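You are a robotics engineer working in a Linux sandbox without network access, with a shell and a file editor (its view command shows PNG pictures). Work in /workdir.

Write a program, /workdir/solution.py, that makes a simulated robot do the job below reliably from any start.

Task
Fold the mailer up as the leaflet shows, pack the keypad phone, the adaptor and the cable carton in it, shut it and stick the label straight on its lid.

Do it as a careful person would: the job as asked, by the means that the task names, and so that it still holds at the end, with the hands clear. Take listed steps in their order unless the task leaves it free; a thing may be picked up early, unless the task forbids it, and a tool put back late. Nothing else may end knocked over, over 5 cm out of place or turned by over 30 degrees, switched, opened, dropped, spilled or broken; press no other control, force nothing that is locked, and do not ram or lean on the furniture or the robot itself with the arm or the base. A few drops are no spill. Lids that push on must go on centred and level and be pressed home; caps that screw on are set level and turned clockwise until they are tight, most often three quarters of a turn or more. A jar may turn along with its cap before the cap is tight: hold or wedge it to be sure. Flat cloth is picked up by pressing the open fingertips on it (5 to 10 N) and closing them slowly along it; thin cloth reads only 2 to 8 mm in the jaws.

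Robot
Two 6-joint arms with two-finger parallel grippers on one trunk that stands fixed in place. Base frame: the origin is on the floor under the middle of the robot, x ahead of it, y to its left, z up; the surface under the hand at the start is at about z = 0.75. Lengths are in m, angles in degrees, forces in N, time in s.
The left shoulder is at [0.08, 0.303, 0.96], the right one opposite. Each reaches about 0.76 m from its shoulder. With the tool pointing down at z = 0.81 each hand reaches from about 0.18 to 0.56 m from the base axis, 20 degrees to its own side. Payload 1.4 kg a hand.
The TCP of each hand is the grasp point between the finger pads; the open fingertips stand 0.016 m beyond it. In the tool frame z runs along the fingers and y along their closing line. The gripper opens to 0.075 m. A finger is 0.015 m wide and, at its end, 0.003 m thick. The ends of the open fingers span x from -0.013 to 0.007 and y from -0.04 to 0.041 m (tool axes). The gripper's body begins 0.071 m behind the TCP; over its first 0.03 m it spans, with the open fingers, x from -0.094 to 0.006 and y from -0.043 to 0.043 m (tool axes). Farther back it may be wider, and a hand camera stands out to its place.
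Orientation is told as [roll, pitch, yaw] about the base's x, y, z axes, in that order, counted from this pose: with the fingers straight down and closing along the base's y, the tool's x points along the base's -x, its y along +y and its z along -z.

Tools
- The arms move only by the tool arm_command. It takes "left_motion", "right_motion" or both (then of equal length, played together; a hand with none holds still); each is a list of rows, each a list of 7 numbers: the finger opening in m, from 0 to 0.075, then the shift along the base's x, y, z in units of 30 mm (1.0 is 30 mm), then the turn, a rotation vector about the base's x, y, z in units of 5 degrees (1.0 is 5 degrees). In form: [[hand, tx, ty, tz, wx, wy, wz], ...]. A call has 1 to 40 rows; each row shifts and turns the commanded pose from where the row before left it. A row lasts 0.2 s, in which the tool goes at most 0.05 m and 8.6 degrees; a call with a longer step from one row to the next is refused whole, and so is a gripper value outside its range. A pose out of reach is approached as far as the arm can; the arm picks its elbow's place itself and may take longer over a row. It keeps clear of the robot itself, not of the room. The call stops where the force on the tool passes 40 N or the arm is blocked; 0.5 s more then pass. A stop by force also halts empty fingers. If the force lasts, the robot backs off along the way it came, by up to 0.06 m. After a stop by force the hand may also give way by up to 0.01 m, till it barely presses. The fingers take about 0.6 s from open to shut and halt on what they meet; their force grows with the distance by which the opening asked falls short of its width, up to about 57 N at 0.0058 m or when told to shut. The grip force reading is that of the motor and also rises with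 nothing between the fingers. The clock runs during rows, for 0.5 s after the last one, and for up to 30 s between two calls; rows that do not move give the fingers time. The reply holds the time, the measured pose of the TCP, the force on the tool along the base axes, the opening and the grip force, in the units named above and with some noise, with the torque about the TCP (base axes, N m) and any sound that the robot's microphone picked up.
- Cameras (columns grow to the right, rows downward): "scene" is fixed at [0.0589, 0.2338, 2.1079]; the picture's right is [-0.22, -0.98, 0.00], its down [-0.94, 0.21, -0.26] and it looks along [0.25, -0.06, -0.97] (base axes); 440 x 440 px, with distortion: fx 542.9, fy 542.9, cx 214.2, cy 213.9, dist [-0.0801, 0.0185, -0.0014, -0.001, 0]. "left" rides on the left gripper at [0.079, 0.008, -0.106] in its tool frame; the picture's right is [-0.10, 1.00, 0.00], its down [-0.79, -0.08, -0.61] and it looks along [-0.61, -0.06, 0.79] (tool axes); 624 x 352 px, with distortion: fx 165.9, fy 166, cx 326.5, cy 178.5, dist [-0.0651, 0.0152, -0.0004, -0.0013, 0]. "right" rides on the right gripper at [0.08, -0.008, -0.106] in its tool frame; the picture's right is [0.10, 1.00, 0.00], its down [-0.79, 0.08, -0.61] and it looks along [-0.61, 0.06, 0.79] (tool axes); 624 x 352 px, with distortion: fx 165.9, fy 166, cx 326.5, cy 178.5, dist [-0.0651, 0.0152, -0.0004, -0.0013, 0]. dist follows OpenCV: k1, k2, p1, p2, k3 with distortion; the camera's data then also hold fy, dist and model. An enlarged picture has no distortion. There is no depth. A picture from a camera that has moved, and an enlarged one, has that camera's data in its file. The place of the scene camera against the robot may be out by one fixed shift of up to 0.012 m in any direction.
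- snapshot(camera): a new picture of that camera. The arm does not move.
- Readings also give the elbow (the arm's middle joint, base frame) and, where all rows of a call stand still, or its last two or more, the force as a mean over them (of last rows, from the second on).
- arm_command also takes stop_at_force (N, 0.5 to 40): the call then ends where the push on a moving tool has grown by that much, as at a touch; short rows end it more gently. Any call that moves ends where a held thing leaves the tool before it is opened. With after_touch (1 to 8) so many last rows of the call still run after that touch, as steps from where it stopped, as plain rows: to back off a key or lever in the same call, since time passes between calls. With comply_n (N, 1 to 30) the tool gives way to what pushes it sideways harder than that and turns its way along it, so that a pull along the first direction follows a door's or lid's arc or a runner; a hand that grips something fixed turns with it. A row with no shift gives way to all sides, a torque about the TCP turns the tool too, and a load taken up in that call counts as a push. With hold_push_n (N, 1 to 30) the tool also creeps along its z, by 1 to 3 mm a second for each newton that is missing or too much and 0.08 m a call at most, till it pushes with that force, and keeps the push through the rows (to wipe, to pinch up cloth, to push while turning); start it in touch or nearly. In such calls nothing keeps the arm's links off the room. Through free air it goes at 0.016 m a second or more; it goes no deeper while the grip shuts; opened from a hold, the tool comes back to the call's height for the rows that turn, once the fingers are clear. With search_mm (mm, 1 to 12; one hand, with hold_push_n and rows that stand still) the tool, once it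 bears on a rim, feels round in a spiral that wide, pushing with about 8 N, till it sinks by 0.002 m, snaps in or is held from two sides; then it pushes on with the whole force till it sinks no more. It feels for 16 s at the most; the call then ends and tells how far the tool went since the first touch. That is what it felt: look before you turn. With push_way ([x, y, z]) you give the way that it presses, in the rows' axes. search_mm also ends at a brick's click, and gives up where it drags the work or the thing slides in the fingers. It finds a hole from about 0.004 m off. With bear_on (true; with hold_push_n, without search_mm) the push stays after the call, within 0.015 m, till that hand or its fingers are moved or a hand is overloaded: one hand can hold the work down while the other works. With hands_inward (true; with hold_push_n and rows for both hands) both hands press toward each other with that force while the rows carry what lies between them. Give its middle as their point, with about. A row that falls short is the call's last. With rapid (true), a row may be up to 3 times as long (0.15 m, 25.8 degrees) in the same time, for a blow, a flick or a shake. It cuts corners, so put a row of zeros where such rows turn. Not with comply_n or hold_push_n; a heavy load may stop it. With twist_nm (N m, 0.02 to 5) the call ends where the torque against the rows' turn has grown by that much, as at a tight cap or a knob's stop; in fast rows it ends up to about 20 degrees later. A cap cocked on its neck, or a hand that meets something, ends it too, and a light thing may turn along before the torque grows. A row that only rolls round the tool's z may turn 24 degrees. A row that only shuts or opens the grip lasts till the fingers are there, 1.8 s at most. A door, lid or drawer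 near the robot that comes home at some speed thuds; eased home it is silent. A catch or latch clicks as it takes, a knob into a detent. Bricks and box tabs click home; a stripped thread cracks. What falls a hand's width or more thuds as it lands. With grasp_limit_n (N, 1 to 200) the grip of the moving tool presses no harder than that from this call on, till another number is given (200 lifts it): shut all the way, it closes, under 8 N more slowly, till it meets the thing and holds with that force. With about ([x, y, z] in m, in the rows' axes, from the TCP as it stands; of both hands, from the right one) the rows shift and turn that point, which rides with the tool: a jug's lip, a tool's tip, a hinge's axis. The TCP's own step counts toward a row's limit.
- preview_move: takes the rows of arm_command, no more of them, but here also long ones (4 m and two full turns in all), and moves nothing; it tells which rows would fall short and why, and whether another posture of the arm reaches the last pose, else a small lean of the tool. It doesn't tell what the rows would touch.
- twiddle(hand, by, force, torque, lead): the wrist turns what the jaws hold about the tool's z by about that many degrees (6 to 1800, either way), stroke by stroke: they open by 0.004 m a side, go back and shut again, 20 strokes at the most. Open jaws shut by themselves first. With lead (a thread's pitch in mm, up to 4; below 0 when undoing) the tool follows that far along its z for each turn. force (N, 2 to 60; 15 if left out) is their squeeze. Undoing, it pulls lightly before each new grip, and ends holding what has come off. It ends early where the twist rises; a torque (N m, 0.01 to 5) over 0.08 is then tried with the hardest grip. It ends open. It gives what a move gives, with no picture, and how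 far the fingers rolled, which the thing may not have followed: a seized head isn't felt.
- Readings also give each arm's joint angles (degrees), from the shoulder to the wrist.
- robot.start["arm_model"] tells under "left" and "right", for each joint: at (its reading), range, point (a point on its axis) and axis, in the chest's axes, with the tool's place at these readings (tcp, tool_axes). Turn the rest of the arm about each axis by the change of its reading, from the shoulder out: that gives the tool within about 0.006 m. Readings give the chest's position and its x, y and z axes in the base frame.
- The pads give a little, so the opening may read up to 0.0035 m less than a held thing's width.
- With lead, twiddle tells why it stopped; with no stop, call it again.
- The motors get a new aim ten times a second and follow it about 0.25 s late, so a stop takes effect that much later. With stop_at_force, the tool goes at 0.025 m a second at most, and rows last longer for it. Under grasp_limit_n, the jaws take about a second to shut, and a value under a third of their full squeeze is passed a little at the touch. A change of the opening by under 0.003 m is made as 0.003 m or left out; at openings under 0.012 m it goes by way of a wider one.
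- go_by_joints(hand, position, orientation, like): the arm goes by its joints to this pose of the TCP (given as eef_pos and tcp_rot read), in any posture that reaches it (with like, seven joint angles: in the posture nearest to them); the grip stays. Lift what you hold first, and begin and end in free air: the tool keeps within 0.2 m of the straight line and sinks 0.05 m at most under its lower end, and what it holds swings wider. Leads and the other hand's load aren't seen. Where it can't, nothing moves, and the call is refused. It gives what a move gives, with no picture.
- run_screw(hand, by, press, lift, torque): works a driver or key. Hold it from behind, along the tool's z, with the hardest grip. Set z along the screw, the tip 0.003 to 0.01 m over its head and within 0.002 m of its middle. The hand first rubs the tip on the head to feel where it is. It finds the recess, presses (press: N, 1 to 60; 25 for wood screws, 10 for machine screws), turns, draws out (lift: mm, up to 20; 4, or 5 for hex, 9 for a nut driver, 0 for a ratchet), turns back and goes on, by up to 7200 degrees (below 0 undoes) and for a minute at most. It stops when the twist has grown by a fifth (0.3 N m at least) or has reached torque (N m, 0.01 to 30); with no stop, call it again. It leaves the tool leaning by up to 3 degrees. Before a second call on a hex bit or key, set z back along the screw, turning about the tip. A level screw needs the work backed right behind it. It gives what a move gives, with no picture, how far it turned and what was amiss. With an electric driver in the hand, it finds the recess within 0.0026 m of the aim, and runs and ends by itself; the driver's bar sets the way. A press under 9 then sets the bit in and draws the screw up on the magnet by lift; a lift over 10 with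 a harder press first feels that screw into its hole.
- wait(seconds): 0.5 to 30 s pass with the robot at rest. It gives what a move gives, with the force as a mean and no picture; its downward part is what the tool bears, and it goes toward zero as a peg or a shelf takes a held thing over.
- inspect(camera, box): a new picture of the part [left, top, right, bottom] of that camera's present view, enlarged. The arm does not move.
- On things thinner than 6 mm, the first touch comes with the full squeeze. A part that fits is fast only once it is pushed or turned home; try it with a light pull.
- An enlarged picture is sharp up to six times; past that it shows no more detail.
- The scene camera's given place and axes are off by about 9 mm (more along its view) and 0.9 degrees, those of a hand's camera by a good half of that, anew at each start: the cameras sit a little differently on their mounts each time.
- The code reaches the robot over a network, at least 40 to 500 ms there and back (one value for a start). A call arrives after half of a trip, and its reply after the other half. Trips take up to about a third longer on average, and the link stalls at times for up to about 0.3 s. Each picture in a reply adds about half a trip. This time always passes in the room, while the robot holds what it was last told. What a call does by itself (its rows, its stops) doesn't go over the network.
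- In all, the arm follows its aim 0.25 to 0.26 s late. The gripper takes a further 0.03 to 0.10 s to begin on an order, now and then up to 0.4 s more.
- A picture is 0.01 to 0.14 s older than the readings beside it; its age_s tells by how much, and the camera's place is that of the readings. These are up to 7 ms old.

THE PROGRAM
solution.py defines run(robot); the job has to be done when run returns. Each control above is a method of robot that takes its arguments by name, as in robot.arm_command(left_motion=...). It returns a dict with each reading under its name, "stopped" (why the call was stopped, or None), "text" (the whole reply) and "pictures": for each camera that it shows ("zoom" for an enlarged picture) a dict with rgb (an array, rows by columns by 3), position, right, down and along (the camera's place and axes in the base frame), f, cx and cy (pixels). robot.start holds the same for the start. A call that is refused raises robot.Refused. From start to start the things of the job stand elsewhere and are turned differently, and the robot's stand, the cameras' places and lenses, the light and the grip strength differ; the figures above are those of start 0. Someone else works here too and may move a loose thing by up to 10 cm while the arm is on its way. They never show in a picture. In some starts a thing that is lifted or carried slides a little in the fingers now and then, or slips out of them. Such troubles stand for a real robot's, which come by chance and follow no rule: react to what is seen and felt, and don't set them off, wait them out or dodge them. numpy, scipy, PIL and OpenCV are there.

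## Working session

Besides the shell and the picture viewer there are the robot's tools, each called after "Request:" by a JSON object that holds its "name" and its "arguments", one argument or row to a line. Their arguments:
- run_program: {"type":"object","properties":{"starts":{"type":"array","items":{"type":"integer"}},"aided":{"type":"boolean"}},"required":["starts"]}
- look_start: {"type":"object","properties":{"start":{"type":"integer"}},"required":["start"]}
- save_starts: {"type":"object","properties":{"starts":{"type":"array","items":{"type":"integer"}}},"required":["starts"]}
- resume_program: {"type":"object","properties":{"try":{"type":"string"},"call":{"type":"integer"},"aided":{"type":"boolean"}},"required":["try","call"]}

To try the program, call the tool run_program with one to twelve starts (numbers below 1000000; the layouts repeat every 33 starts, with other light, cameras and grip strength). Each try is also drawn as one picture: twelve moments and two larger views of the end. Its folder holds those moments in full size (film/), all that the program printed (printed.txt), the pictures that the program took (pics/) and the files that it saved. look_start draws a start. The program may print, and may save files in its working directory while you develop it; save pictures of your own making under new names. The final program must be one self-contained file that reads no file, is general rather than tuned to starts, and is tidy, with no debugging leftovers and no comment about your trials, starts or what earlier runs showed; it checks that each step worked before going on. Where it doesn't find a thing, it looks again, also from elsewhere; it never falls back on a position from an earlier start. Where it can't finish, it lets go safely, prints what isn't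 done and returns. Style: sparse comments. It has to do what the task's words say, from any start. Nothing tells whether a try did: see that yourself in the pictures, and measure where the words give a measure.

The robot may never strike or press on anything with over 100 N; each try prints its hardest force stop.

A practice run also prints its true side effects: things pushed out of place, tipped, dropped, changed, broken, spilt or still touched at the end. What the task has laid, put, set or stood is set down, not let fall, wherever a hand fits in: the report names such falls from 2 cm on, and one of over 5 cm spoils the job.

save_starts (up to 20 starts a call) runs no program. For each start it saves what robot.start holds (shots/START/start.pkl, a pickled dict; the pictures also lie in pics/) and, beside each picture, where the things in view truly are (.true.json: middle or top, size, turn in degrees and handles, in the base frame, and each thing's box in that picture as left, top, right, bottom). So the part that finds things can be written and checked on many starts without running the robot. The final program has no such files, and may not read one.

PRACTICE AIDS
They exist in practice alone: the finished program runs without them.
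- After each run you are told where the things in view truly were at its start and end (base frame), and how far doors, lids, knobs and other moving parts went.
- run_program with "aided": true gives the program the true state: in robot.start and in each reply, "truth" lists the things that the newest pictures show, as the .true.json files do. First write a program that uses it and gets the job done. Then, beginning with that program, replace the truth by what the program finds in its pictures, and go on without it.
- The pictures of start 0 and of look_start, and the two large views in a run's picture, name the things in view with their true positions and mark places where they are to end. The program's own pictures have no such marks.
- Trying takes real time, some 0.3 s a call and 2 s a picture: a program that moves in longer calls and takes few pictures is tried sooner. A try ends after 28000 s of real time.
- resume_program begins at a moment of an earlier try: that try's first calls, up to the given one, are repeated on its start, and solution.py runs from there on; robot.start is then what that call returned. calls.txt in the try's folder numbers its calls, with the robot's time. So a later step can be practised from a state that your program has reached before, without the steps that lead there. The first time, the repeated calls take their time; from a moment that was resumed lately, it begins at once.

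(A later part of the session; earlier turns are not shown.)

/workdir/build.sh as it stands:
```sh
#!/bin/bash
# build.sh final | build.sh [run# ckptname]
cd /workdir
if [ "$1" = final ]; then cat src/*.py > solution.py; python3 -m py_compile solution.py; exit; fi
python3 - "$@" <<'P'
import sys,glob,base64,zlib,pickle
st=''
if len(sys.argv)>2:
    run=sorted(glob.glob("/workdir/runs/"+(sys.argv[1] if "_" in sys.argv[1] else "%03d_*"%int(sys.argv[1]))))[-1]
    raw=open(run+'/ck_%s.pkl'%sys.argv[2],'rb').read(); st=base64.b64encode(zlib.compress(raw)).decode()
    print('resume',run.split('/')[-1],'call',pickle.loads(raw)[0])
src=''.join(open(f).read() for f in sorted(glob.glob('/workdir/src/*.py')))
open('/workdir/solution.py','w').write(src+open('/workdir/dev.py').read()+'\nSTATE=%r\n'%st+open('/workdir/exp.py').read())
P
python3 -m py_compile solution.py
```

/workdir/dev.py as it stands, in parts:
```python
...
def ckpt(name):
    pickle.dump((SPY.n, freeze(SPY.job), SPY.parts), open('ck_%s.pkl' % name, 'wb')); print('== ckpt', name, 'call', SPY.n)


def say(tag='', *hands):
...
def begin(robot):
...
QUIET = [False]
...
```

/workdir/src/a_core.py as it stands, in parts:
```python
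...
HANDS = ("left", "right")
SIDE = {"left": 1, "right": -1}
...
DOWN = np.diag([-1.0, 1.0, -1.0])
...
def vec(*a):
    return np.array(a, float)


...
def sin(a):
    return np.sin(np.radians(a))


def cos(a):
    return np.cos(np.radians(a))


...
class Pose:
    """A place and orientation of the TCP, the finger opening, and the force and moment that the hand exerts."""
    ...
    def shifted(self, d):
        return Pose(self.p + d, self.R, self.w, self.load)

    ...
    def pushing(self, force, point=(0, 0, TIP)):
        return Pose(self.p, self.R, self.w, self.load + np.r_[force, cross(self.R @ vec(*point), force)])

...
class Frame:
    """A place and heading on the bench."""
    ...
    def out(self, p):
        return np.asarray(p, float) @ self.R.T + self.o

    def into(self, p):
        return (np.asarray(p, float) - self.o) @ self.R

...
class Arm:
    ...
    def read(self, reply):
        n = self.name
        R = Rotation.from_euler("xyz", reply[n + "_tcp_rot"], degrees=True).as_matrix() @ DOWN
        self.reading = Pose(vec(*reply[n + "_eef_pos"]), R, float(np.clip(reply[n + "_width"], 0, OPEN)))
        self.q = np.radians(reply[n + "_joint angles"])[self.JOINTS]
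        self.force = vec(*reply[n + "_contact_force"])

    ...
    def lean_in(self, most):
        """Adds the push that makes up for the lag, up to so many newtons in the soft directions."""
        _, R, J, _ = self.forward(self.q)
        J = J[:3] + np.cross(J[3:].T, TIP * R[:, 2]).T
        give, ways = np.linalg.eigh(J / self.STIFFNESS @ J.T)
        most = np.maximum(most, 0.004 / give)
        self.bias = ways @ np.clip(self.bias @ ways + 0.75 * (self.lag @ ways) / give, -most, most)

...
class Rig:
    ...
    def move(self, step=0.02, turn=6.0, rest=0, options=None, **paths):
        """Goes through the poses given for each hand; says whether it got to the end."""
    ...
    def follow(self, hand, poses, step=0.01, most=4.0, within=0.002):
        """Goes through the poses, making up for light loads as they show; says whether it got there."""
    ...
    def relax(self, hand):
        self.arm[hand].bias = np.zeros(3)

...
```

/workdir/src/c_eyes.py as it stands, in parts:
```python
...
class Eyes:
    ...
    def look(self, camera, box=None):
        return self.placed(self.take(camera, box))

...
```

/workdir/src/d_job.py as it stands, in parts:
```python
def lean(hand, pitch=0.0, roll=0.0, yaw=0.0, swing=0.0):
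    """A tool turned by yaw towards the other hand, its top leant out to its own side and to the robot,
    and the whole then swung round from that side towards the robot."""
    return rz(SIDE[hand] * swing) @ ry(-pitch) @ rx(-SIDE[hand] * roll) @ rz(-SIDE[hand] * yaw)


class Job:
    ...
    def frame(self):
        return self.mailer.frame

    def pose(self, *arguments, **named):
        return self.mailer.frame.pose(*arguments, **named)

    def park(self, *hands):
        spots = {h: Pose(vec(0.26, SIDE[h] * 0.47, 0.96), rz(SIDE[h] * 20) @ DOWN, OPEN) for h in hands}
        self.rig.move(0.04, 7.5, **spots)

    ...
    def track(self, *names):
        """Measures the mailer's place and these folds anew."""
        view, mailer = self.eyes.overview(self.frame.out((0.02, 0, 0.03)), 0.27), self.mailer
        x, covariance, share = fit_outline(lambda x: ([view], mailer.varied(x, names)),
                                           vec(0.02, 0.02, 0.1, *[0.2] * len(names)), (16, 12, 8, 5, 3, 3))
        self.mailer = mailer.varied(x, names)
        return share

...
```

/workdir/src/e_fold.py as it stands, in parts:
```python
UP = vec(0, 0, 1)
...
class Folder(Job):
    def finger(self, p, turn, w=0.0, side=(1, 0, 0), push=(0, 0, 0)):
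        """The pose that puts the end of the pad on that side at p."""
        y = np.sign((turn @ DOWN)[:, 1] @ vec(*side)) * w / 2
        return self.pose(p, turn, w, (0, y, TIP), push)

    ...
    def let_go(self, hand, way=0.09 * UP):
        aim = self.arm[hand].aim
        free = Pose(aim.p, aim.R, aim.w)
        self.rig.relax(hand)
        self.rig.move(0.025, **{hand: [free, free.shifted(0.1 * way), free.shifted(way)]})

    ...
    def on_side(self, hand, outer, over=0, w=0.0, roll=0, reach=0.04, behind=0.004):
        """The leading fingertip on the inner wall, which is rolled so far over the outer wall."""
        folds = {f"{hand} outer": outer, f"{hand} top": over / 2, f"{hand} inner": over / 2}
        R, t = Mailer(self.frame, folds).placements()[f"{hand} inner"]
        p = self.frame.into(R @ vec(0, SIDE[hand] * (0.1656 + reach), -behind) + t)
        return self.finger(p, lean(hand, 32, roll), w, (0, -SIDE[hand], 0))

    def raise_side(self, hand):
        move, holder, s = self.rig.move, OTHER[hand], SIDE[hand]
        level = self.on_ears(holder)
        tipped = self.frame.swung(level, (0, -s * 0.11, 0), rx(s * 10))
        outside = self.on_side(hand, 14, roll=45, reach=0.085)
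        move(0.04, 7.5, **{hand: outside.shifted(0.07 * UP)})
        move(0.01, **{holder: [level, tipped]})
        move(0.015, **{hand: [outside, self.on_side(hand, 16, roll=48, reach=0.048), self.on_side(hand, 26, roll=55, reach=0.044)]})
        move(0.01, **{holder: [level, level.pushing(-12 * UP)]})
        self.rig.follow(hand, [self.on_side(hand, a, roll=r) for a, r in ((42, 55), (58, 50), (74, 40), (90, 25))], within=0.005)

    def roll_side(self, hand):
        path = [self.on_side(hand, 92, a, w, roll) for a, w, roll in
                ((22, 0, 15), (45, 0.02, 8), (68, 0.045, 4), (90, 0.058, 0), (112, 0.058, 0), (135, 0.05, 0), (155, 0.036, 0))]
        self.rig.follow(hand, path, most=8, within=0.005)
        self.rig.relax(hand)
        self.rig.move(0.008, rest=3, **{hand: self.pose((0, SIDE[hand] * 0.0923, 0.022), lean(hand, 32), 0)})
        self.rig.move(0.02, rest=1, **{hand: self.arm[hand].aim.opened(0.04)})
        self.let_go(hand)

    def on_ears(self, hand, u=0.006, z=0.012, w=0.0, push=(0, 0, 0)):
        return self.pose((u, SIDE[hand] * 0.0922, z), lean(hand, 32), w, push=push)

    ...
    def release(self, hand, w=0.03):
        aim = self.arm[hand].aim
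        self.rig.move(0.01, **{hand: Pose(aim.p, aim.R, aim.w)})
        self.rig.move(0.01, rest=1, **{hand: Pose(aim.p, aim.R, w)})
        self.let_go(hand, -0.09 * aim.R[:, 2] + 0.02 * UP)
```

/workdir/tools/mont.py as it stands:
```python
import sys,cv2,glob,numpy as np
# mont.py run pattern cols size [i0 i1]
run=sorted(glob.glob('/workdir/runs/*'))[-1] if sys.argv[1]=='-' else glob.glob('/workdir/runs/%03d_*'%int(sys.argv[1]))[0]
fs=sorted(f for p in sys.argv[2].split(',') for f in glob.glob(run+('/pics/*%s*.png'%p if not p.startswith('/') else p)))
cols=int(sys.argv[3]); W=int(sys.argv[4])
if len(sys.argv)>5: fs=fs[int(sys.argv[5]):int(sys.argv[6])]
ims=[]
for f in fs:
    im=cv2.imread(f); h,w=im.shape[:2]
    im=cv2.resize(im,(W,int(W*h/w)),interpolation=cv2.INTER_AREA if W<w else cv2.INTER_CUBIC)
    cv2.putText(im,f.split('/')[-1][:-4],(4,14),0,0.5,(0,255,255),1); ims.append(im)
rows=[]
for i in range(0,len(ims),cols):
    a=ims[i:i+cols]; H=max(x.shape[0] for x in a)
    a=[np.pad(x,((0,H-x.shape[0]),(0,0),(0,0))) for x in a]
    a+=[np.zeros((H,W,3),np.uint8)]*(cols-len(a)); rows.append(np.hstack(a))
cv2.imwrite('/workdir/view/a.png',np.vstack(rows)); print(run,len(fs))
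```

Request:
{"name": "resume_program", "arguments": {
  "try": "053_start22",
  "call": 167,
  "aided": true
}}

```text
start 22: the program ran to its end; ended at 423 s after 73 calls; force stops 0; side effects: mp box right front ear is still touched; mp box right back ear is still touched; picture: runs/058_start22/film.png
truly, at the start (base frame, m): mailer middle [0.383, -0.005, 0.751], turned -96.0 degrees; keypad phone middle [0.407, 0.303, 0.758], turned 165.0 degrees; mailer inside top [0.387, -0.005, 0.753], turned -96.0 degrees; adaptor middle [0.557, 0.204, 0.761], turned -84.0 degrees; cable carton middle [0.68, 0.129, 0.759], turned 166.0 degrees; label middle [0.544, -0.313, 0.825], turned -106.0 degrees; mailer right front ear middle [0.287, -0.111, 0.751], turned to -0.0 degrees (shut 90.0, open 0.0); mailer right outer wall middle [0.369, -0.132, 0.751], turned to -0.0 degrees (shut 90.0, open 0.0); mailer right wall top middle [0.365, -0.166, 0.751], turned to 0.0 degrees (shut 90.0, open 0.0); mailer front wall middle [0.299, 0.005, 0.751], turned to -0.0 degrees (shut 90.0, open 0.0); mailer right inner wall middle [0.361, -0.2, 0.751], turned to 0.0 degrees (shut 90.0, open 0.0); mailer right back ear middle [0.454, -0.13, 0.751], turned to 0.0 degrees (shut 90.0, open 0.0); mailer back wall middle [0.468, -0.014, 0.751], turned to -0.0 degrees (shut 90.0, open 0.0); mailer left front ear middle [0.313, 0.12, 0.751], turned to -0.0 degrees (shut 90.0, open 0.0); mailer left wall top middle [0.401, 0.157, 0.751], turned to 0.0 degrees (shut 90.0, open 0.0); mailer left inner wall middle [0.405, 0.191, 0.751], turned to 0.0 degrees (shut 90.0, open 0.0)
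truly, at the end (base frame, m): mailer middle [0.422, 0.005, 0.751], turned -94.0 degrees; keypad phone middle [0.407, 0.303, 0.758], turned 165.0 degrees; mailer inside top [0.426, 0.005, 0.753], turned -94.0 degrees; adaptor middle [0.557, 0.204, 0.761], turned -84.0 degrees; cable carton middle [0.68, 0.129, 0.759], turned 166.0 degrees; label middle [0.544, -0.313, 0.825], turned -106.0 degrees; mailer right front ear middle [0.385, -0.086, 0.783], turned to 89.2 degrees (shut 90.0, open 0.0); mailer right back ear middle [0.448, -0.09, 0.783], turned to 89.4 degrees (shut 90.0, open 0.0); mailer right outer wall middle [0.414, -0.122, 0.752], turned to 0.8 degrees (shut 90.0, open 0.0); mailer right wall top middle [0.412, -0.157, 0.752], turned to 1.1 degrees (shut 90.0, open 0.0); mailer right inner wall middle [0.41, -0.191, 0.754], turned to 0.8 degrees (shut 90.0, open 0.0); mailer front wall middle [0.366, 0.008, 0.783], turned to 86.8 degrees (shut 90.0, open 0.0); mailer back wall middle [0.477, 0.001, 0.783], turned to 87.6 degrees (shut 90.0, open 0.0); mailer right lid wing middle [0.473, -0.106, 0.867], turned to 0.1 degrees (shut 90.0, open 0.0); mailer lid middle [0.48, 0.001, 0.867], turned to 1.0 degrees (shut 90.0, open 0.0); mailer left front ear middle [0.396, 0.1, 0.783], turned to 88.3 degrees (shut 90.0, open 0.0)
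truly, parts that move: mailer right front ear turns from 90 (shut) to 0 (open) degrees: -0 at the start, -0 to 172 on the way, 89.2 at the end; mailer right outer wall turns from 90 (shut) to 0 (open) degrees: -0 at the start, -0 to 7.4 on the way, 0.8 at the end; mailer right wall top turns from 90 (shut) to 0 (open) degrees: 0 at the start, -0.9 to 1.2 on the way, 1.1 at the end; mailer front wall turns from 90 (shut) to 0 (open) degrees: -0 at the start, -0 to 86.8 on the way, 86.8 at the end; mailer right inner wall turns from 90 (shut) to 0 (open) degrees: 0 at the start, 0 to 0.8 on the way, 0.8 at the end; mailer right back ear turns from 90 (shut) to 0 (open) degrees: 0 at the start, -11.1 to 164.5 on the way, 89.4 at the end; mailer back wall turns from 90 (shut) to 0 (open) degrees: -0 at the start, -0 to 87.6 on the way, 87.6 at the end; mailer left front ear turns from 90 (shut) to 0 (open) degrees: -0 at the start, -0 to 96.4 on the way, 88.3 at the end
90 lfe=91 llwg=2
176 clamp_ear+8 L[10 93 17] F[1 0 2] w3 g8 m[11 -4 1] -1 bw=82 fw=86 lbe=90 lfe=90 llwg=2
177 clamp_ear+8 L[10 93 16] F[1 0 3] w3 g9 m[11 -4 1] -1 bw=83 fw=86 lbe=90 lfe=90 llwg=2
178 clamp_ear+8 L[9 93 16] F[1 0 2] w3 g8 m[11 -4 1] -1 bw=84 fw=86 lbe=90 lfe=90 llwg=2
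179 clamp_ear+8 L[9 92 15] F[1 0 4] w3 g9 m[11 -4 1] -1 bw=85 fw=86 lbe=90 lfe=90 llwg=2
180 clamp_ear+8 L[8 92 14] F[1 0 5] w3 g9 m[11 -4 1] -1 bw=86 fw=86 lbe=90 lfe=90 llwg=2
181 clamp_ear+11 L[8 92 14] F[1 1 4] w2 g56 m[11 -4 1] -1 bw=86 fw=86 lbe=90 lfe=90 llwg=2
182 clamp_ear+13 L[5 93 11] F[-1 0 18] w2 g56 m[11 -4 1] -1 bw=86 fw=86 lbe=90 lfe=90 llwg=2
185 alone L[5 94 10] F[0 0 14] w2 g56 m[11 -4 2] -1 bw=87 fw=86 lbe=90 lfe=90 llwg=2
== ckpt clamp call 185
196 be m[11 -4 1] -1 bw=87 fw=86 lbe=90 lfe=90 llwg=2
210 fe m[11 -4 1] -1 bw=87 fw=86 lbe=90 lfe=90 llwg=2 rfe=99
215 taken R[4 -92 8] F[-1 -1 14] w2 g56 m[11 -4 1] -1 fw=86 lbe=90 lfe=90 rbe=91 rfe=91
218 released R[4 -93 8] F[-1 -1 15] w2 g57 m[11 -4 1] -1 bw=87 fw=86 lfe=90 llwg=2 rbe=90 rfe=90
== ckpt right call 218
226 up m[10 -4 2] -1 t1 lbe=89 lfe=90 liw=5 llwg=2 low=83 lwt=6 rbe=89 rfe=89
== ckpt up call 226
227 follow+4 L[1 84 109] F[0 2 0] w0 m[10 -4 2] -1 t1 lbe=90 lfe=90 liw=8 llwg=2 low=90 lwt=10 rbe=89 rfe=89
228 follow+4 L[1 79 102] F[-2 4 1] w20 m[10 -4 2] -1 lbe=90 lfe=90 liw=14 llwg=2 low=90 lwt=28 rbe=89 rfe=89
229 follow+4 L[1 73 89] F[0 1 1] w45 m[10 -4 2] -1 lbe=90 lfe=90 liw=13 llwg=2 low=90 lwt=53 rbe=89 rfe=89
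230 follow+4 L[0 71 75] F[-1 2 1] w58 m[10 -4 2] -1 lbe=90 lfe=90 liw=12 llwg=2 low=90 lwt=72 rbe=89 rfe=89
231 follow+4 L[1 74 58] F[1 2 2] w58 m[10 -4 1] -1 lbe=90 lfe=90 liw=11 llwg=2 low=90 lwt=91 rbe=89 rfe=89
232 follow+4 L[2 77 45] F[0 0 3] w50 m[10 -4 1] -1 fw=87 lbe=90 lfe=90 liw=22 low=90 lwt=98 rbe=89 rfe=89
233 follow+4 L[5 82 35] F[0 -1 1] w36 m[10 -5 1] -1 fw=87 lbe=90 lfe=91 liw=42 low=90 lwt=99 rbe=89 rfe=89
234 follow+4 L[4 82 33] F[1 -1 3] w36 m[10 -5 1] -1 fw=87 lbe=90 lfe=91 liw=44 low=90 lwt=99 rbe=89 rfe=89
235 follow+4 L[3 81 32] F[0 -1 2] w36 m[10 -5 1] -1 fw=87 lbe=90 lfe=90 liw=45 low=90 lwt=99 rbe=89 rfe=89
236 roll_side+5 L[4 91 32] F[-3 0 9] w8 g56 m[11 -6 1] -2 lbe=90 lfe=90 liw=110 llwg=2 low=90 lwt=70 rbe=89 rfe=89
237 roll_side+6 L[3 90 24] F[1 0 0] w40 m[11 -6 1] -2 fw=87 lbe=89 lfe=89 liw=87 low=88 lwt=73 rbe=89 rfe=89
238 let_go+4 L[-1 90 111] F[0 0 -1] w40 m[11 -6 1] -2 lbe=87 lfe=88 liw=58 llwg=2 low=51 lwt=56 rbe=89 rfe=89
== ckpt left call 239
```

```bash
cd /workdir; cat > exp.py <<'E'
def run(robot):
    j=begin(robot); h='left'
    QUIET[0]=True
    path = [j.on_side(h, 92, a, w, roll) for a, w, roll in ((22, 0, 15), (45, 0.02, 8), (68, 0.045, 4), (90, 0.058, 0), (112, 0.058, 0), (135, 0.058, 0))]
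    j.rig.follow(h, path, most=8, within=0.005); ckpt('half')
    QUIET[0]=False
    for a in (145,152,158,164,170,176,182,188,194):
        p=vec(0,0.0889-0.045*sin(180-a)-0.003*cos(180-a),0.0646-0.045*cos(180-a)+0.003*sin(180-a))
        j.rig.move(0.005,left=j.finger(p,lean(h,32),0.058,(0,-1,0))); j.arm[h].lean_in(8)
        if a in (158,176,194): j.eyes.look('right'); j.eyes.look('left')
    print(j.rig.reply['text'][-400:])
    ckpt('down')
E
./build.sh 58 up
```

```text
resume 058_start22 call 226
```

Request:
{"name": "resume_program", "arguments": {
  "try": "058_start22",
  "call": 226,
  "aided": true
}}

```text
start 22: the program ran to its end; ended at 424 s after 22 calls; force stops 0; side effects: mp box right front ear is still touched; mp box right back ear is still touched; mp box left inner is still touched; picture: runs/059_start22/film.png
truly, at the start (base frame, m): mailer middle [0.383, -0.005, 0.751], turned -96.0 degrees; keypad phone middle [0.407, 0.303, 0.758], turned 165.0 degrees; mailer inside top [0.387, -0.005, 0.753], turned -96.0 degrees; adaptor middle [0.557, 0.204, 0.761], turned -84.0 degrees; cable carton middle [0.68, 0.129, 0.759], turned 166.0 degrees; label middle [0.544, -0.313, 0.825], turned -106.0 degrees; mailer right front ear middle [0.287, -0.111, 0.751], turned to -0.0 degrees (shut 90.0, open 0.0); mailer right outer wall middle [0.369, -0.132, 0.751], turned to -0.0 degrees (shut 90.0, open 0.0); mailer right wall top middle [0.365, -0.166, 0.751], turned to 0.0 degrees (shut 90.0, open 0.0); mailer front wall middle [0.299, 0.005, 0.751], turned to -0.0 degrees (shut 90.0, open 0.0); mailer right inner wall middle [0.361, -0.2, 0.751], turned to 0.0 degrees (shut 90.0, open 0.0); mailer right back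 ear middle [0.454, -0.13, 0.751], turned to 0.0 degrees (shut 90.0, open 0.0); mailer back wall middle [0.468, -0.014, 0.751], turned to -0.0 degrees (shut 90.0, open 0.0); mailer left front ear middle [0.313, 0.12, 0.751], turned to -0.0 degrees (shut 90.0, open 0.0); mailer left wall top middle [0.401, 0.157, 0.751], turned to 0.0 degrees (shut 90.0, open 0.0); mailer left inner wall middle [0.405, 0.191, 0.751], turned to 0.0 degrees (shut 90.0, open 0.0)
truly, at the end (base frame, m): mailer middle [0.42, 0.016, 0.752], turned -93.0 degrees; keypad phone middle [0.407, 0.303, 0.758], turned 165.0 degrees; mailer inside top [0.424, 0.016, 0.754], turned -93.0 degrees; adaptor middle [0.557, 0.204, 0.761], turned -84.0 degrees; cable carton middle [0.68, 0.129, 0.759], turned 166.0 degrees; label middle [0.544, -0.313, 0.825], turned -106.0 degrees; mailer left outer wall middle [0.425, 0.112, 0.785], turned to 89.1 degrees (shut 90.0, open 0.0); mailer left inner wall middle [0.424, 0.095, 0.786], turned to 63.7 degrees (shut 90.0, open 0.0); mailer left front ear middle [0.393, 0.11, 0.785], turned to 89.4 degrees (shut 90.0, open 0.0); mailer right front ear middle [0.383, -0.076, 0.783], turned to 87.0 degrees (shut 90.0, open 0.0); mailer left wall top middle [0.425, 0.109, 0.816], turned to 97.5 degrees (shut 90.0, open 0.0); mailer right back ear middle [0.446, -0.079, 0.783], turned to 87.4 degrees (shut 90.0, open 0.0); mailer right outer wall middle [0.413, -0.111, 0.752], turned to 0.9 degrees (shut 90.0, open 0.0); mailer right wall top middle [0.411, -0.146, 0.752], turned to 1.1 degrees (shut 90.0, open 0.0); mailer right inner wall middle [0.409, -0.18, 0.753], turned to 0.8 degrees (shut 90.0, open 0.0); mailer left lid wing middle [0.482, 0.119, 0.869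], turned to 1.9 degrees (shut 90.0, open 0.0)
truly, parts that move: mailer right front ear turns from 90 (shut) to 0 (open) degrees: -0 at the start, -0 to 172 on the way, 87 at the end; mailer right outer wall turns from 90 (shut) to 0 (open) degrees: -0 at the start, -0 to 7.4 on the way, 0.9 at the end; mailer right wall top turns from 90 (shut) to 0 (open) degrees: 0 at the start, -0.9 to 1.2 on the way, 1.1 at the end; mailer front wall turns from 90 (shut) to 0 (open) degrees: -0 at the start, -0 to 86.6 on the way, 86.6 at the end; mailer right inner wall turns from 90 (shut) to 0 (open) degrees: 0 at the start, 0 to 0.8 on the way, 0.8 at the end; mailer right back ear turns from 90 (shut) to 0 (open) degrees: 0 at the start, -11.1 to 164.5 on the way, 87.4 at the end; mailer back wall turns from 90 (shut) to 0 (open) degrees: -0 at the start, -0 to 87.4 on the way, 87.4 at the end; mailer left front ear turns from 90 (shut) to 0 (open) degrees: -0 at the start, -0 to 96.4 on the way, 89.4 at the end
== ckpt half call 233
234 run+8 L[2 88 30] F[1 -1 3] w58 m[10 -4 1] -1 fw=87 lbe=90 lfe=90 liw=40 low=90 lwt=99 rbe=89 rfe=89
235 run+8 L[2 91 28] F[-1 -1 2] w58 m[10 -4 1] -1 fw=87 lbe=90 lfe=90 liw=44 low=90 lwt=99 rbe=89 rfe=89
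236 run+8 L[2 96 25] F[1 -2 1] w58 m[10 -4 1] -1 lbe=90 lfe=90 liw=51 llwg=2 low=90 lwt=99 rbe=89 rfe=89
239 run+8 L[2 102 23] F[1 -3 0] w58 m[10 -4 1] -1 lbe=90 lfe=90 liw=60 llwg=2 low=90 lwt=99 rbe=89 rfe=89
240 run+8 L[2 103 23] F[3 -3 0] w58 m[10 -4 1] -1 lbe=90 lfe=90 liw=60 low=90 lwt=99 rbe=89 rfe=89
241 run+8 L[2 104 22] F[2 -5 0] w58 m[10 -4 1] -1 lbe=90 lfe=90 liw=62 low=90 lwt=98 rbe=89 rfe=89
244 run+8 L[2 106 22] F[1 -6 1] w59 g3 m[10 -4 1] -1 lbe=89 lfe=89 liw=63 low=89 lwt=98 rbe=89 rfe=89
245 run+8 L[0 111 22] F[2 -8 0] w59 g4 m[9 0 2] -1 lbe=89 lfe=89 liw=63 low=89 lwt=98 rbe=88 rfe=88
246 run+8 L[0 117 23] F[2 -8 0] w59 g3 m[9 5 2] -1 t1 lbe=89 lfe=89 liw=64 low=89 lwt=98 rbe=88 rfe=87
right_contact_force: [-1.5, 1.9, 12.7]
right_torque: [-0.2, -0.09, 0.08]
right_width: 0.0021
right_grasp_force: 56.1
right_joint angles: [36.4, 31.6, 0.0, 118.0, 2.8, 107.0, 34.6]
right_elbow: [0.188, -0.2059, 1.185]
left joints allow a turn about the tool's z of: [150.0, -90.0]
chest position: [-0.0001, -0.0002, 0.9601]
chest axes: [[1.0, 0.0, 0.0002], [0.0, 1.0, 0.0001], [-0.0002, -0.0001, 1.0]]
== ckpt down call 248
```

```bash
cd /workdir; python3 tools/mont.py 59 left,right 2 900 2 6
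```

```text
/workdir/runs/059_start22 4
```

View /workdir/view/a.png

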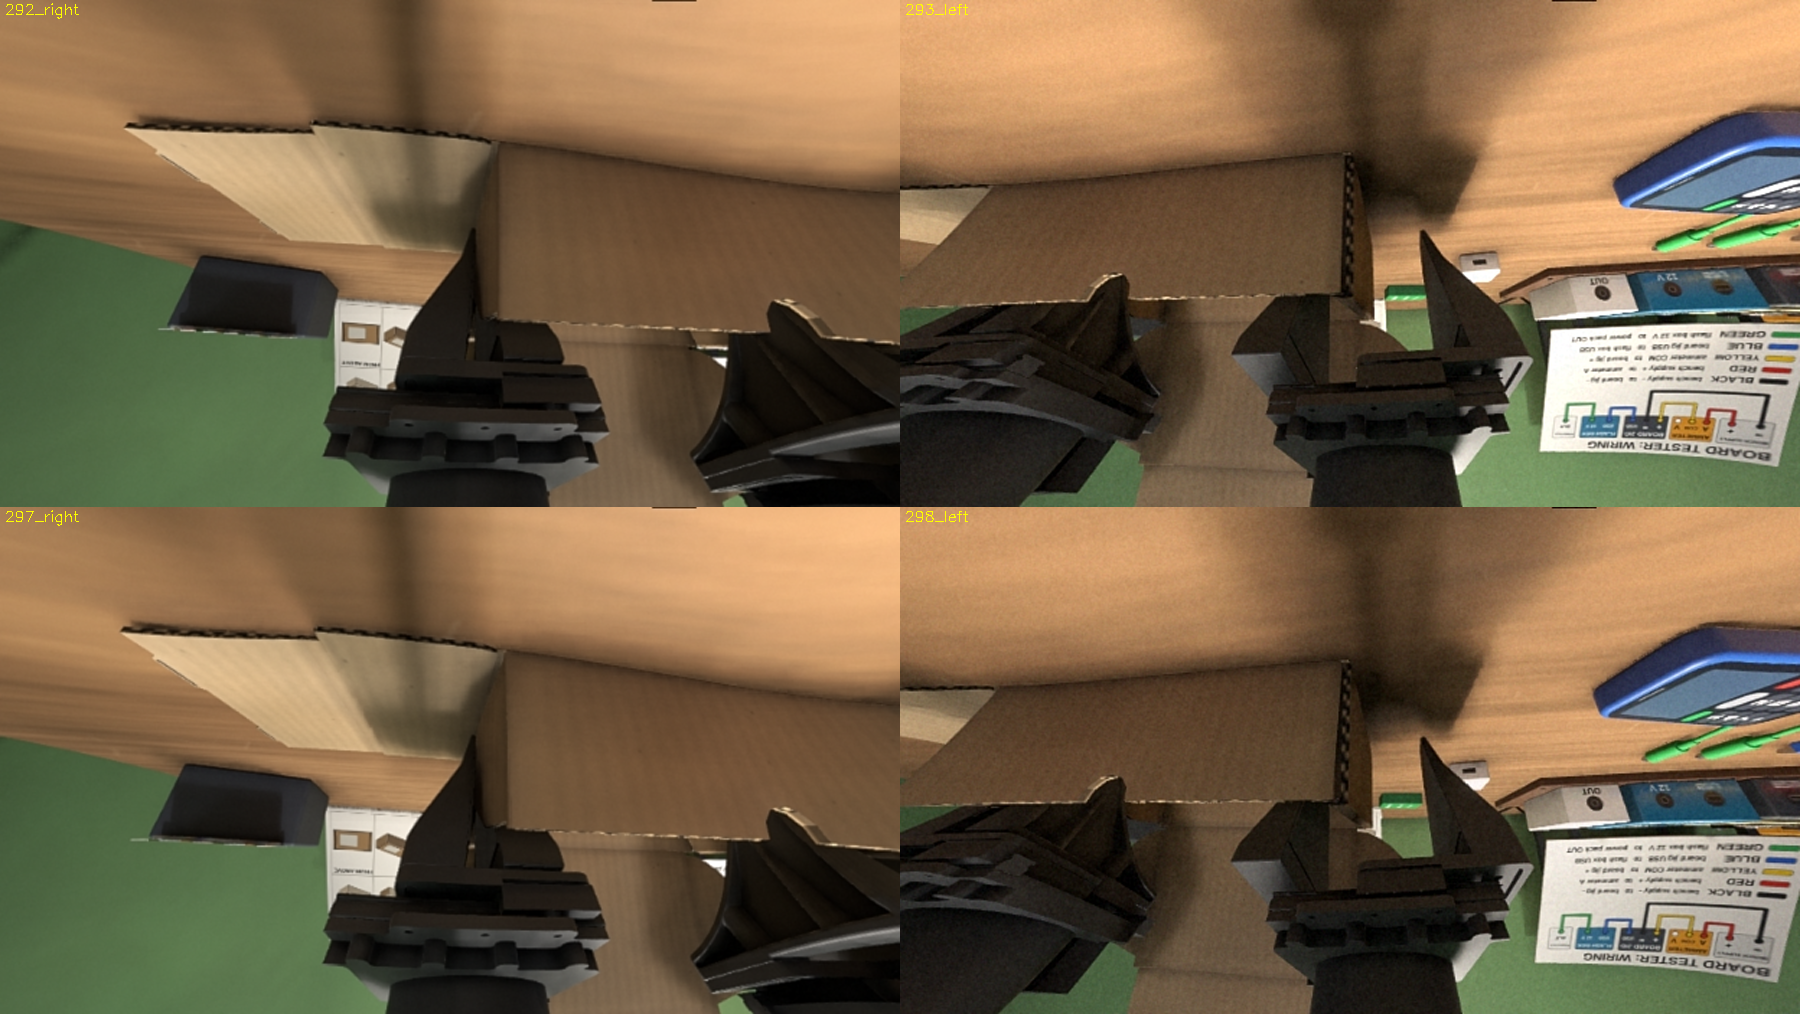

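```bash
cd /workdir
cat > exp.py <<'E'
def run(robot):
    j=begin(robot); h='left'; move=j.rig.move
    j.rig.relax(h)
    at=lambda w,z=0.028,f=0,v=0.0923: j.pose((0.004,v,z),lean(h,32),w,push=(0,0,-f))
    move(0.005,left=at(0.046)); move(0.005,left=at(0.03)); move(0.005,left=at(0.02)); move(0.005,rest=2,left=at(0))
    for limit in (200,14,10,7,4):
        move(0.005,rest=4,options={'grasp_limit_n':limit},left=at(0,0.026,17))
    move(0.005,left=at(0,0.02))
    move(0.005,options={'grasp_limit_n':200},left=at(0.03,0.02)); j.let_go(h); ckpt('left')
E
./build.sh 59 half
```

```text
resume 059_start22 call 233
```

Request:
{"name": "resume_program", "arguments": {
  "try": "059_start22",
  "call": 233,
  "aided": true
}}

```text
start 22: the program ran to its end; ended at 435 s after 12 calls; force stops 0; side effects: mp box right front ear is still touched; mp box right back ear is still touched; picture: runs/060_start22/film.png
truly, at the start (base frame, m): mailer middle [0.383, -0.005, 0.751], turned -96.0 degrees; keypad phone middle [0.407, 0.303, 0.758], turned 165.0 degrees; mailer inside top [0.387, -0.005, 0.753], turned -96.0 degrees; adaptor middle [0.557, 0.204, 0.761], turned -84.0 degrees; cable carton middle [0.68, 0.129, 0.759], turned 166.0 degrees; label middle [0.544, -0.313, 0.825], turned -106.0 degrees; mailer right front ear middle [0.287, -0.111, 0.751], turned to -0.0 degrees (shut 90.0, open 0.0); mailer right outer wall middle [0.369, -0.132, 0.751], turned to -0.0 degrees (shut 90.0, open 0.0); mailer right wall top middle [0.365, -0.166, 0.751], turned to 0.0 degrees (shut 90.0, open 0.0); mailer front wall middle [0.299, 0.005, 0.751], turned to -0.0 degrees (shut 90.0, open 0.0); mailer right inner wall middle [0.361, -0.2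, 0.751], turned to 0.0 degrees (shut 90.0, open 0.0); mailer right back ear middle [0.454, -0.13, 0.751], turned to 0.0 degrees (shut 90.0, open 0.0); mailer back wall middle [0.468, -0.014, 0.751], turned to -0.0 degrees (shut 90.0, open 0.0); mailer left front ear middle [0.313, 0.12, 0.751], turned to -0.0 degrees (shut 90.0, open 0.0); mailer left wall top middle [0.401, 0.157, 0.751], turned to 0.0 degrees (shut 90.0, open 0.0); mailer left inner wall middle [0.405, 0.191, 0.751], turned to 0.0 degrees (shut 90.0, open 0.0)
truly, at the end (base frame, m): mailer middle [0.422, 0.006, 0.751], turned -93.0 degrees; keypad phone middle [0.407, 0.303, 0.758], turned 165.0 degrees; adaptor middle [0.557, 0.204, 0.761], turned -84.0 degrees; cable carton middle [0.68, 0.129, 0.759], turned 166.0 degrees; label middle [0.544, -0.313, 0.825], turned -106.0 degrees; mailer right front ear middle [0.385, -0.085, 0.783], turned to 89.0 degrees (shut 90.0, open 0.0); mailer right back ear middle [0.448, -0.089, 0.783], turned to 89.2 degrees (shut 90.0, open 0.0); mailer right outer wall middle [0.414, -0.122, 0.752], turned to 0.8 degrees (shut 90.0, open 0.0); mailer left wall top middle [0.427, 0.098, 0.815], turned to 80.3 degrees (shut 90.0, open 0.0); mailer left lid wing middle [0.485, 0.11, 0.867], turned to 1.9 degrees (shut 90.0, open 0.0); mailer right wall top middle [0.412, -0.156, 0.752], turned to 1.1 degrees (shut 90.0, open 0.0); mailer left inner wall middle [0.427, 0.094, 0.785], turned to 98.9 degrees (shut 90.0, open 0.0); mailer left outer wall middle [0.428, 0.102, 0.783], turned to 89.6 degrees (shut 90.0, open 0.0); mailer left front ear middle [0.396, 0.1, 0.783], turned to 89.5 degrees (shut 90.0, open 0.0); mailer right inner wall middle [0.41, -0.191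, 0.754], turned to 0.8 degrees (shut 90.0, open 0.0); mailer front wall middle [0.366, 0.009, 0.783], turned to 86.8 degrees (shut 90.0, open 0.0)
truly, parts that move: mailer right front ear turns from 90 (shut) to 0 (open) degrees: -0 at the start, -0 to 89.3 on the way, 89 at the end; mailer right outer wall turns from 90 (shut) to 0 (open) degrees: -0 at the start, -0 to 1.3 on the way, 0.8 at the end; mailer right wall top turns from 90 (shut) to 0 (open) degrees: 0 at the start, 0 to 1.2 on the way, 1.1 at the end; mailer front wall turns from 90 (shut) to 0 (open) degrees: -0 at the start, -0 to 86.8 on the way, 86.8 at the end; mailer right inner wall turns from 90 (shut) to 0 (open) degrees: 0 at the start, 0 to 0.8 on the way, 0.8 at the end; mailer right back ear turns from 90 (shut) to 0 (open) degrees: 0 at the start, 0 to 89.4 on the way, 89.2 at the end; mailer back wall turns from 90 (shut) to 0 (open) degrees: -0 at the start, -0 to -0 on the way, -0 at the end; mailer left front ear turns from 90 (shut) to 0 (open) degrees: -0 at the start, -0 to 90.5 on the way, 89.5 at the end
234 run+4 L[8 80 32] F[0 -2 2] w46 m[10 -4 1] -1 fw=87 lbe=90 lfe=90 liw=37 low=90 lwt=99 rbe=89 rfe=89
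235 run+4 L[8 86 29] F[0 -1 1] w30 m[10 -4 1] -1 lbe=90 lfe=90 liw=55 llwg=2 low=90 lwt=99 rbe=89 rfe=89
236 run+4 L[8 87 29] F[-1 1 5] w21 g16 m[10 -5 1] -1 lbe=90 lfe=90 liw=67 llwg=2 low=90 lwt=94 rbe=89 rfe=89
237 run+4 L[8 87 29] F[-2 3 6] w19 g50 m[11 -5 1] -1 lbe=90 lfe=90 liw=79 llwg=2 low=90 lwt=86 rbe=89 rfe=89
238 run+6 L[2 89 23] F[-1 2 23] w18 g46 m[11 -5 1] -1 lbe=90 lfe=90 liw=82 llwg=2 low=90 lwt=83 rbe=89 rfe=89
239 run+6 L[2 89 23] F[-3 2 23] w19 g16 m[11 -5 1] -1 lbe=90 lfe=90 liw=82 llwg=2 low=90 lwt=84 rbe=89 rfe=89
240 run+6 L[2 90 22] F[-1 1 22] w19 g11 m[11 -5 1] -1 lbe=89 lfe=90 liw=82 llwg=2 low=89 lwt=84 rbe=89 rfe=89
241 run+6 L[2 89 19] F[0 -1 18] w20 g10 m[11 -5 1] -1 lbe=89 lfe=89 liw=82 llwg=2 low=89 lwt=84 rbe=89 rfe=89
242 run+6 L[1 89 14] F[2 -3 15] w21 g8 m[11 -5 1] -1 fw=87 lbe=89 lfe=89 liw=83 low=89 lwt=84 rbe=89 rfe=89
243 run+7 L[8 88 21] F[-1 1 0] w21 g8 m[11 -5 1] -1 fw=87 lbe=89 lfe=89 liw=83 low=89 lwt=84 rbe=89 rfe=89
244 run+8 L[8 91 22] F[0 0 0] w30 m[11 -5 1] -1 lbe=90 lfe=90 liw=99 llwg=2 low=90 lwt=80 rbe=89 rfe=89
  [245] >> heard: click, click
245 let_go+4 L[4 94 110] F[0 -1 -2] w30 m[11 -5 1] -1 lbe=90 lfe=90 liw=99 llwg=2 low=90 lwt=80 rbe=89 rfe=89
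== ckpt left call 245
```

```bash
cd /workdir
cat > exp.py <<'E'
def run(robot):
    j=begin(robot); h='left'; move=j.rig.move
    at=lambda w,z=0.015,f=0,v=0.0923: j.pose((0.004,v,z),lean(h,32),w,push=(0,0,-f))
    move(0.008,left=[at(0.058,0.03,0,0.088).pushing((0,2,-1)),at(0.056,0.016).pushing((0,2,-1))])
    j.rig.relax(h)
    move(1,rest=3,left=at(0,f=3))
    move(1,rest=4,options={'grasp_limit_n':8},left=at(0,f=6))
    move(0.005,rest=4,left=at(0,0.012,17))
    move(0.005,left=at(0,0.01))
    move(1,rest=2,left=at(0.03,0.012)); j.let_go(h); ckpt('left')
    print(robot.wait(seconds=1).keys())
E
./build.sh 59 half
```

```text
resume 059_start22 call 233
```

Request:
{"name": "resume_program", "arguments": {
  "try": "059_start22",
  "call": 233,
  "aided": true
}}

```text
start 22: the program ran to its end; ended at 426 s after 8 calls; force stops 0; side effects: mp box right front ear is still touched; mp box right back ear is still touched; picture: runs/061_start22/film.png
truly, at the start (base frame, m): mailer middle [0.383, -0.005, 0.751], turned -96.0 degrees; keypad phone middle [0.407, 0.303, 0.758], turned 165.0 degrees; mailer inside top [0.387, -0.005, 0.753], turned -96.0 degrees; adaptor middle [0.557, 0.204, 0.761], turned -84.0 degrees; cable carton middle [0.68, 0.129, 0.759], turned 166.0 degrees; label middle [0.544, -0.313, 0.825], turned -106.0 degrees; mailer right front ear middle [0.287, -0.111, 0.751], turned to -0.0 degrees (shut 90.0, open 0.0); mailer right outer wall middle [0.369, -0.132, 0.751], turned to -0.0 degrees (shut 90.0, open 0.0); mailer right wall top middle [0.365, -0.166, 0.751], turned to 0.0 degrees (shut 90.0, open 0.0); mailer front wall middle [0.299, 0.005, 0.751], turned to -0.0 degrees (shut 90.0, open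 0.0); mailer right inner wall middle [0.361, -0.2, 0.751], turned to 0.0 degrees (shut 90.0, open 0.0); mailer right back ear middle [0.454, -0.13, 0.751], turned to 0.0 degrees (shut 90.0, open 0.0); mailer back wall middle [0.468, -0.014, 0.751], turned to -0.0 degrees (shut 90.0, open 0.0); mailer left front ear middle [0.313, 0.12, 0.751], turned to -0.0 degrees (shut 90.0, open 0.0); mailer left wall top middle [0.401, 0.157, 0.751], turned to 0.0 degrees (shut 90.0, open 0.0); mailer left inner wall middle [0.405, 0.191, 0.751], turned to 0.0 degrees (shut 90.0, open 0.0)
truly, at the end (base frame, m): mailer middle [0.421, 0.005, 0.751], turned -93.0 degrees; keypad phone middle [0.407, 0.303, 0.758], turned 165.0 degrees; adaptor middle [0.557, 0.204, 0.761], turned -84.0 degrees; cable carton middle [0.68, 0.129, 0.759], turned 166.0 degrees; label middle [0.544, -0.313, 0.825], turned -106.0 degrees; mailer right front ear middle [0.385, -0.086, 0.783], turned to 89.4 degrees (shut 90.0, open 0.0); mailer right back ear middle [0.448, -0.089, 0.783], turned to 89.5 degrees (shut 90.0, open 0.0); mailer right outer wall middle [0.414, -0.122, 0.752], turned to 0.7 degrees (shut 90.0, open 0.0); mailer left wall top middle [0.427, 0.098, 0.815], turned to 80.5 degrees (shut 90.0, open 0.0); mailer left lid wing middle [0.484, 0.109, 0.867], turned to 1.9 degrees (shut 90.0, open 0.0); mailer right wall top middle [0.413, -0.157, 0.752], turned to 1.1 degrees (shut 90.0, open 0.0); mailer left inner wall middle [0.426, 0.094, 0.785], turned to 98.8 degrees (shut 90.0, open 0.0); mailer left outer wall middle [0.427, 0.101, 0.783], turned to 89.6 degrees (shut 90.0, open 0.0); mailer right inner wall middle [0.411, -0.191, 0.754], turned to 0.8 degrees (shut 90.0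, open 0.0); mailer front wall middle [0.366, 0.008, 0.783], turned to 86.8 degrees (shut 90.0, open 0.0); mailer back wall middle [0.477, 0.002, 0.783], turned to 87.6 degrees (shut 90.0, open 0.0)
truly, parts that move: mailer right front ear turns from 90 (shut) to 0 (open) degrees: -0 at the start, -0 to 89.4 on the way, 89.4 at the end; mailer right outer wall turns from 90 (shut) to 0 (open) degrees: -0 at the start, -0 to 0.8 on the way, 0.7 at the end; mailer right wall top turns from 90 (shut) to 0 (open) degrees: 0 at the start, 0 to 1.1 on the way, 1.1 at the end; mailer front wall turns from 90 (shut) to 0 (open) degrees: -0 at the start, -0 to 86.8 on the way, 86.8 at the end; mailer right inner wall turns from 90 (shut) to 0 (open) degrees: 0 at the start, 0 to 0.8 on the way, 0.8 at the end; mailer right back ear turns from 90 (shut) to 0 (open) degrees: 0 at the start, 0 to 89.5 on the way, 89.5 at the end; mailer back wall turns from 90 (shut) to 0 (open) degrees: -0 at the start, -0 to 87.6 on the way, 87.6 at the end; mailer left front ear turns from 90 (shut) to 0 (open) degrees: -0 at the start, -0 to -0 on the way, -0 at the end
234 run+3 L[3 98 13] F[0 -2 3] w56 m[10 -4 1] -1 bw=88 fw=87 liw=61 low=90 lwt=98 rbe=89 rfe=89
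235 run+5 L[2 91 11] F[-1 0 5] w8 g56 m[10 -6 1] -1 bw=88 fw=87 liw=107 low=90 lwt=73 rbe=90 rfe=89
236 run+6 L[1 91 10] F[1 0 8] w9 g9 m[10 -6 1] -1 bw=88 fw=87 liw=106 low=90 lwt=74 rbe=90 rfe=89
  [237] >> heard: click, click
237 run+7 L[-4 93 1] F[2 0 16] w9 g10 m[10 -6 1] -1 bw=88 fw=87 liw=100 low=90 lwt=80 rbe=90 rfe=89
238 run+8 L[3 91 8] F[-1 1 -1] w9 g10 m[10 -6 2] -1 bw=88 fw=87 liw=100 low=90 lwt=80 rbe=90 rfe=89
239 run+9 L[5 90 10] F[0 1 -1] w30 m[10 -6 1] -1 bw=88 fw=87 liw=99 low=90 lwt=80 rbe=90 rfe=89
240 let_go+4 L[4 89 101] F[-1 1 0] w30 m[10 -6 1] -1 bw=88 fw=87 liw=99 llwg=2 low=90 lwt=80 rbe=90 rfe=89
== ckpt left call 240
dict_keys(['stopped', 'text', 'clock', 'left_eef_pos', 'left_tcp_rot', 'left_contact_force', 'left_mean force', 'left_torque', 'left_width', 'left_grasp_force', 'left_joint angles', 'left_elbow', 'right_eef_pos', 'right_tcp_rot', 'right_contact_force', 'right_mean force', 'right_torque', 'right_width', 'right_grasp_force', 'right_joint angles', 'right_elbow', 'chest position', 'chest axes', 'truth', 'pictures'])
```

```bash
cd /workdir
python3 - <<'E'
s=open('src/e_fold.py').read()
a=s.index("    def roll_side"); b=s.index("    def on_ears")
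s=s[:a]+'''    def on_wall(self, hand, w=0.0, z=0.015, v=0.0923, push=(0, 0, 0)):
        return self.pose((0.004, SIDE[hand] * v, z), lean(hand, 32), w, push=vec(*push) * (1, SIDE[hand], 1))

    def roll_side(self, hand):
        move = self.rig.move
        path = [self.on_side(hand, 92, a, w, roll) for a, w, roll in
                ((22, 0, 15), (45, 0.02, 8), (68, 0.045, 4), (90, 0.058, 0), (112, 0.058, 0), (135, 0.058, 0))]
        self.rig.follow(hand, path, most=8, within=0.005)
        move(0.008, **{hand: [self.on_wall(hand, 0.058, 0.03, 0.088, (0, 2, -1)), self.on_wall(hand, 0.056, 0.018, push=(0, 2, -1))]})
        self.rig.relax(hand)
        move(1, rest=3, **{hand: self.on_wall(hand, z=0.018, push=-3 * UP)})
        move(1, rest=4, options={"grasp_limit_n": 8}, **{hand: self.on_wall(hand, z=0.018, push=-6 * UP)})
        move(0.005, rest=4, **{hand: self.on_wall(hand, z=0.014, push=-17 * UP)})
        move(0.005, rest=2, options={"grasp_limit_n": 200}, **{hand: self.on_wall(hand, z=0.012, push=-12 * UP)})
        self.mailer.folds |= {f"{hand} outer": 90, f"{hand} top": 81, f"{hand} inner": 99, f"{hand} front ear": 90, f"{hand} back ear": 90}

    def carry(self, hand, frame):
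        """Moves the mailer, held by this hand, to another place."""
        aim, old = self.arm[hand].aim, self.frame
        here = Pose(aim.p, aim.R, aim.w)
        there = Pose(frame.out(old.into(aim.p)), frame.R @ old.R.T @ aim.R, aim.w)
        self.rig.move(0.015, **{hand: [here, here.shifted(0.008 * UP), there.shifted(0.008 * UP)]})
        self.rig.follow(hand, [there.shifted(0.006 * UP)], most=1)
        self.rig.relax(hand)
        self.rig.move(0.015, **{hand: [there, there.pushing(-12 * UP)]})
        self.mailer.frame = frame

'''+s[b:]
s=s.replace("        level = self.on_ears(holder)\n","        aim = self.arm[holder].aim\n        level = Pose(aim.p, aim.R, aim.w)\n")
open('src/e_fold.py','w').write(s)
E
cat > exp.py <<'E'
def run(robot):
    j=begin(robot)
    QUIET[0]=True
    j.roll_side('left'); say('rolled','left'); j.release('right'); j.park('right'); ckpt('left')
    QUIET[0]=False
    j.mailer.folds|={'right front ear':92,'right back ear':90}
    j.carry('left',Frame(0.40,0.10,0)); j.track('back'); ckpt('moved')
    j.raise_side('right'); ckpt('up'); j.roll_side('right'); j.release('right'); j.release('left'); j.park(*HANDS); ckpt('tray'); j.track('back','lid')
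E
./build.sh 58 up
```

```text
resume 058_start22 call 226
```

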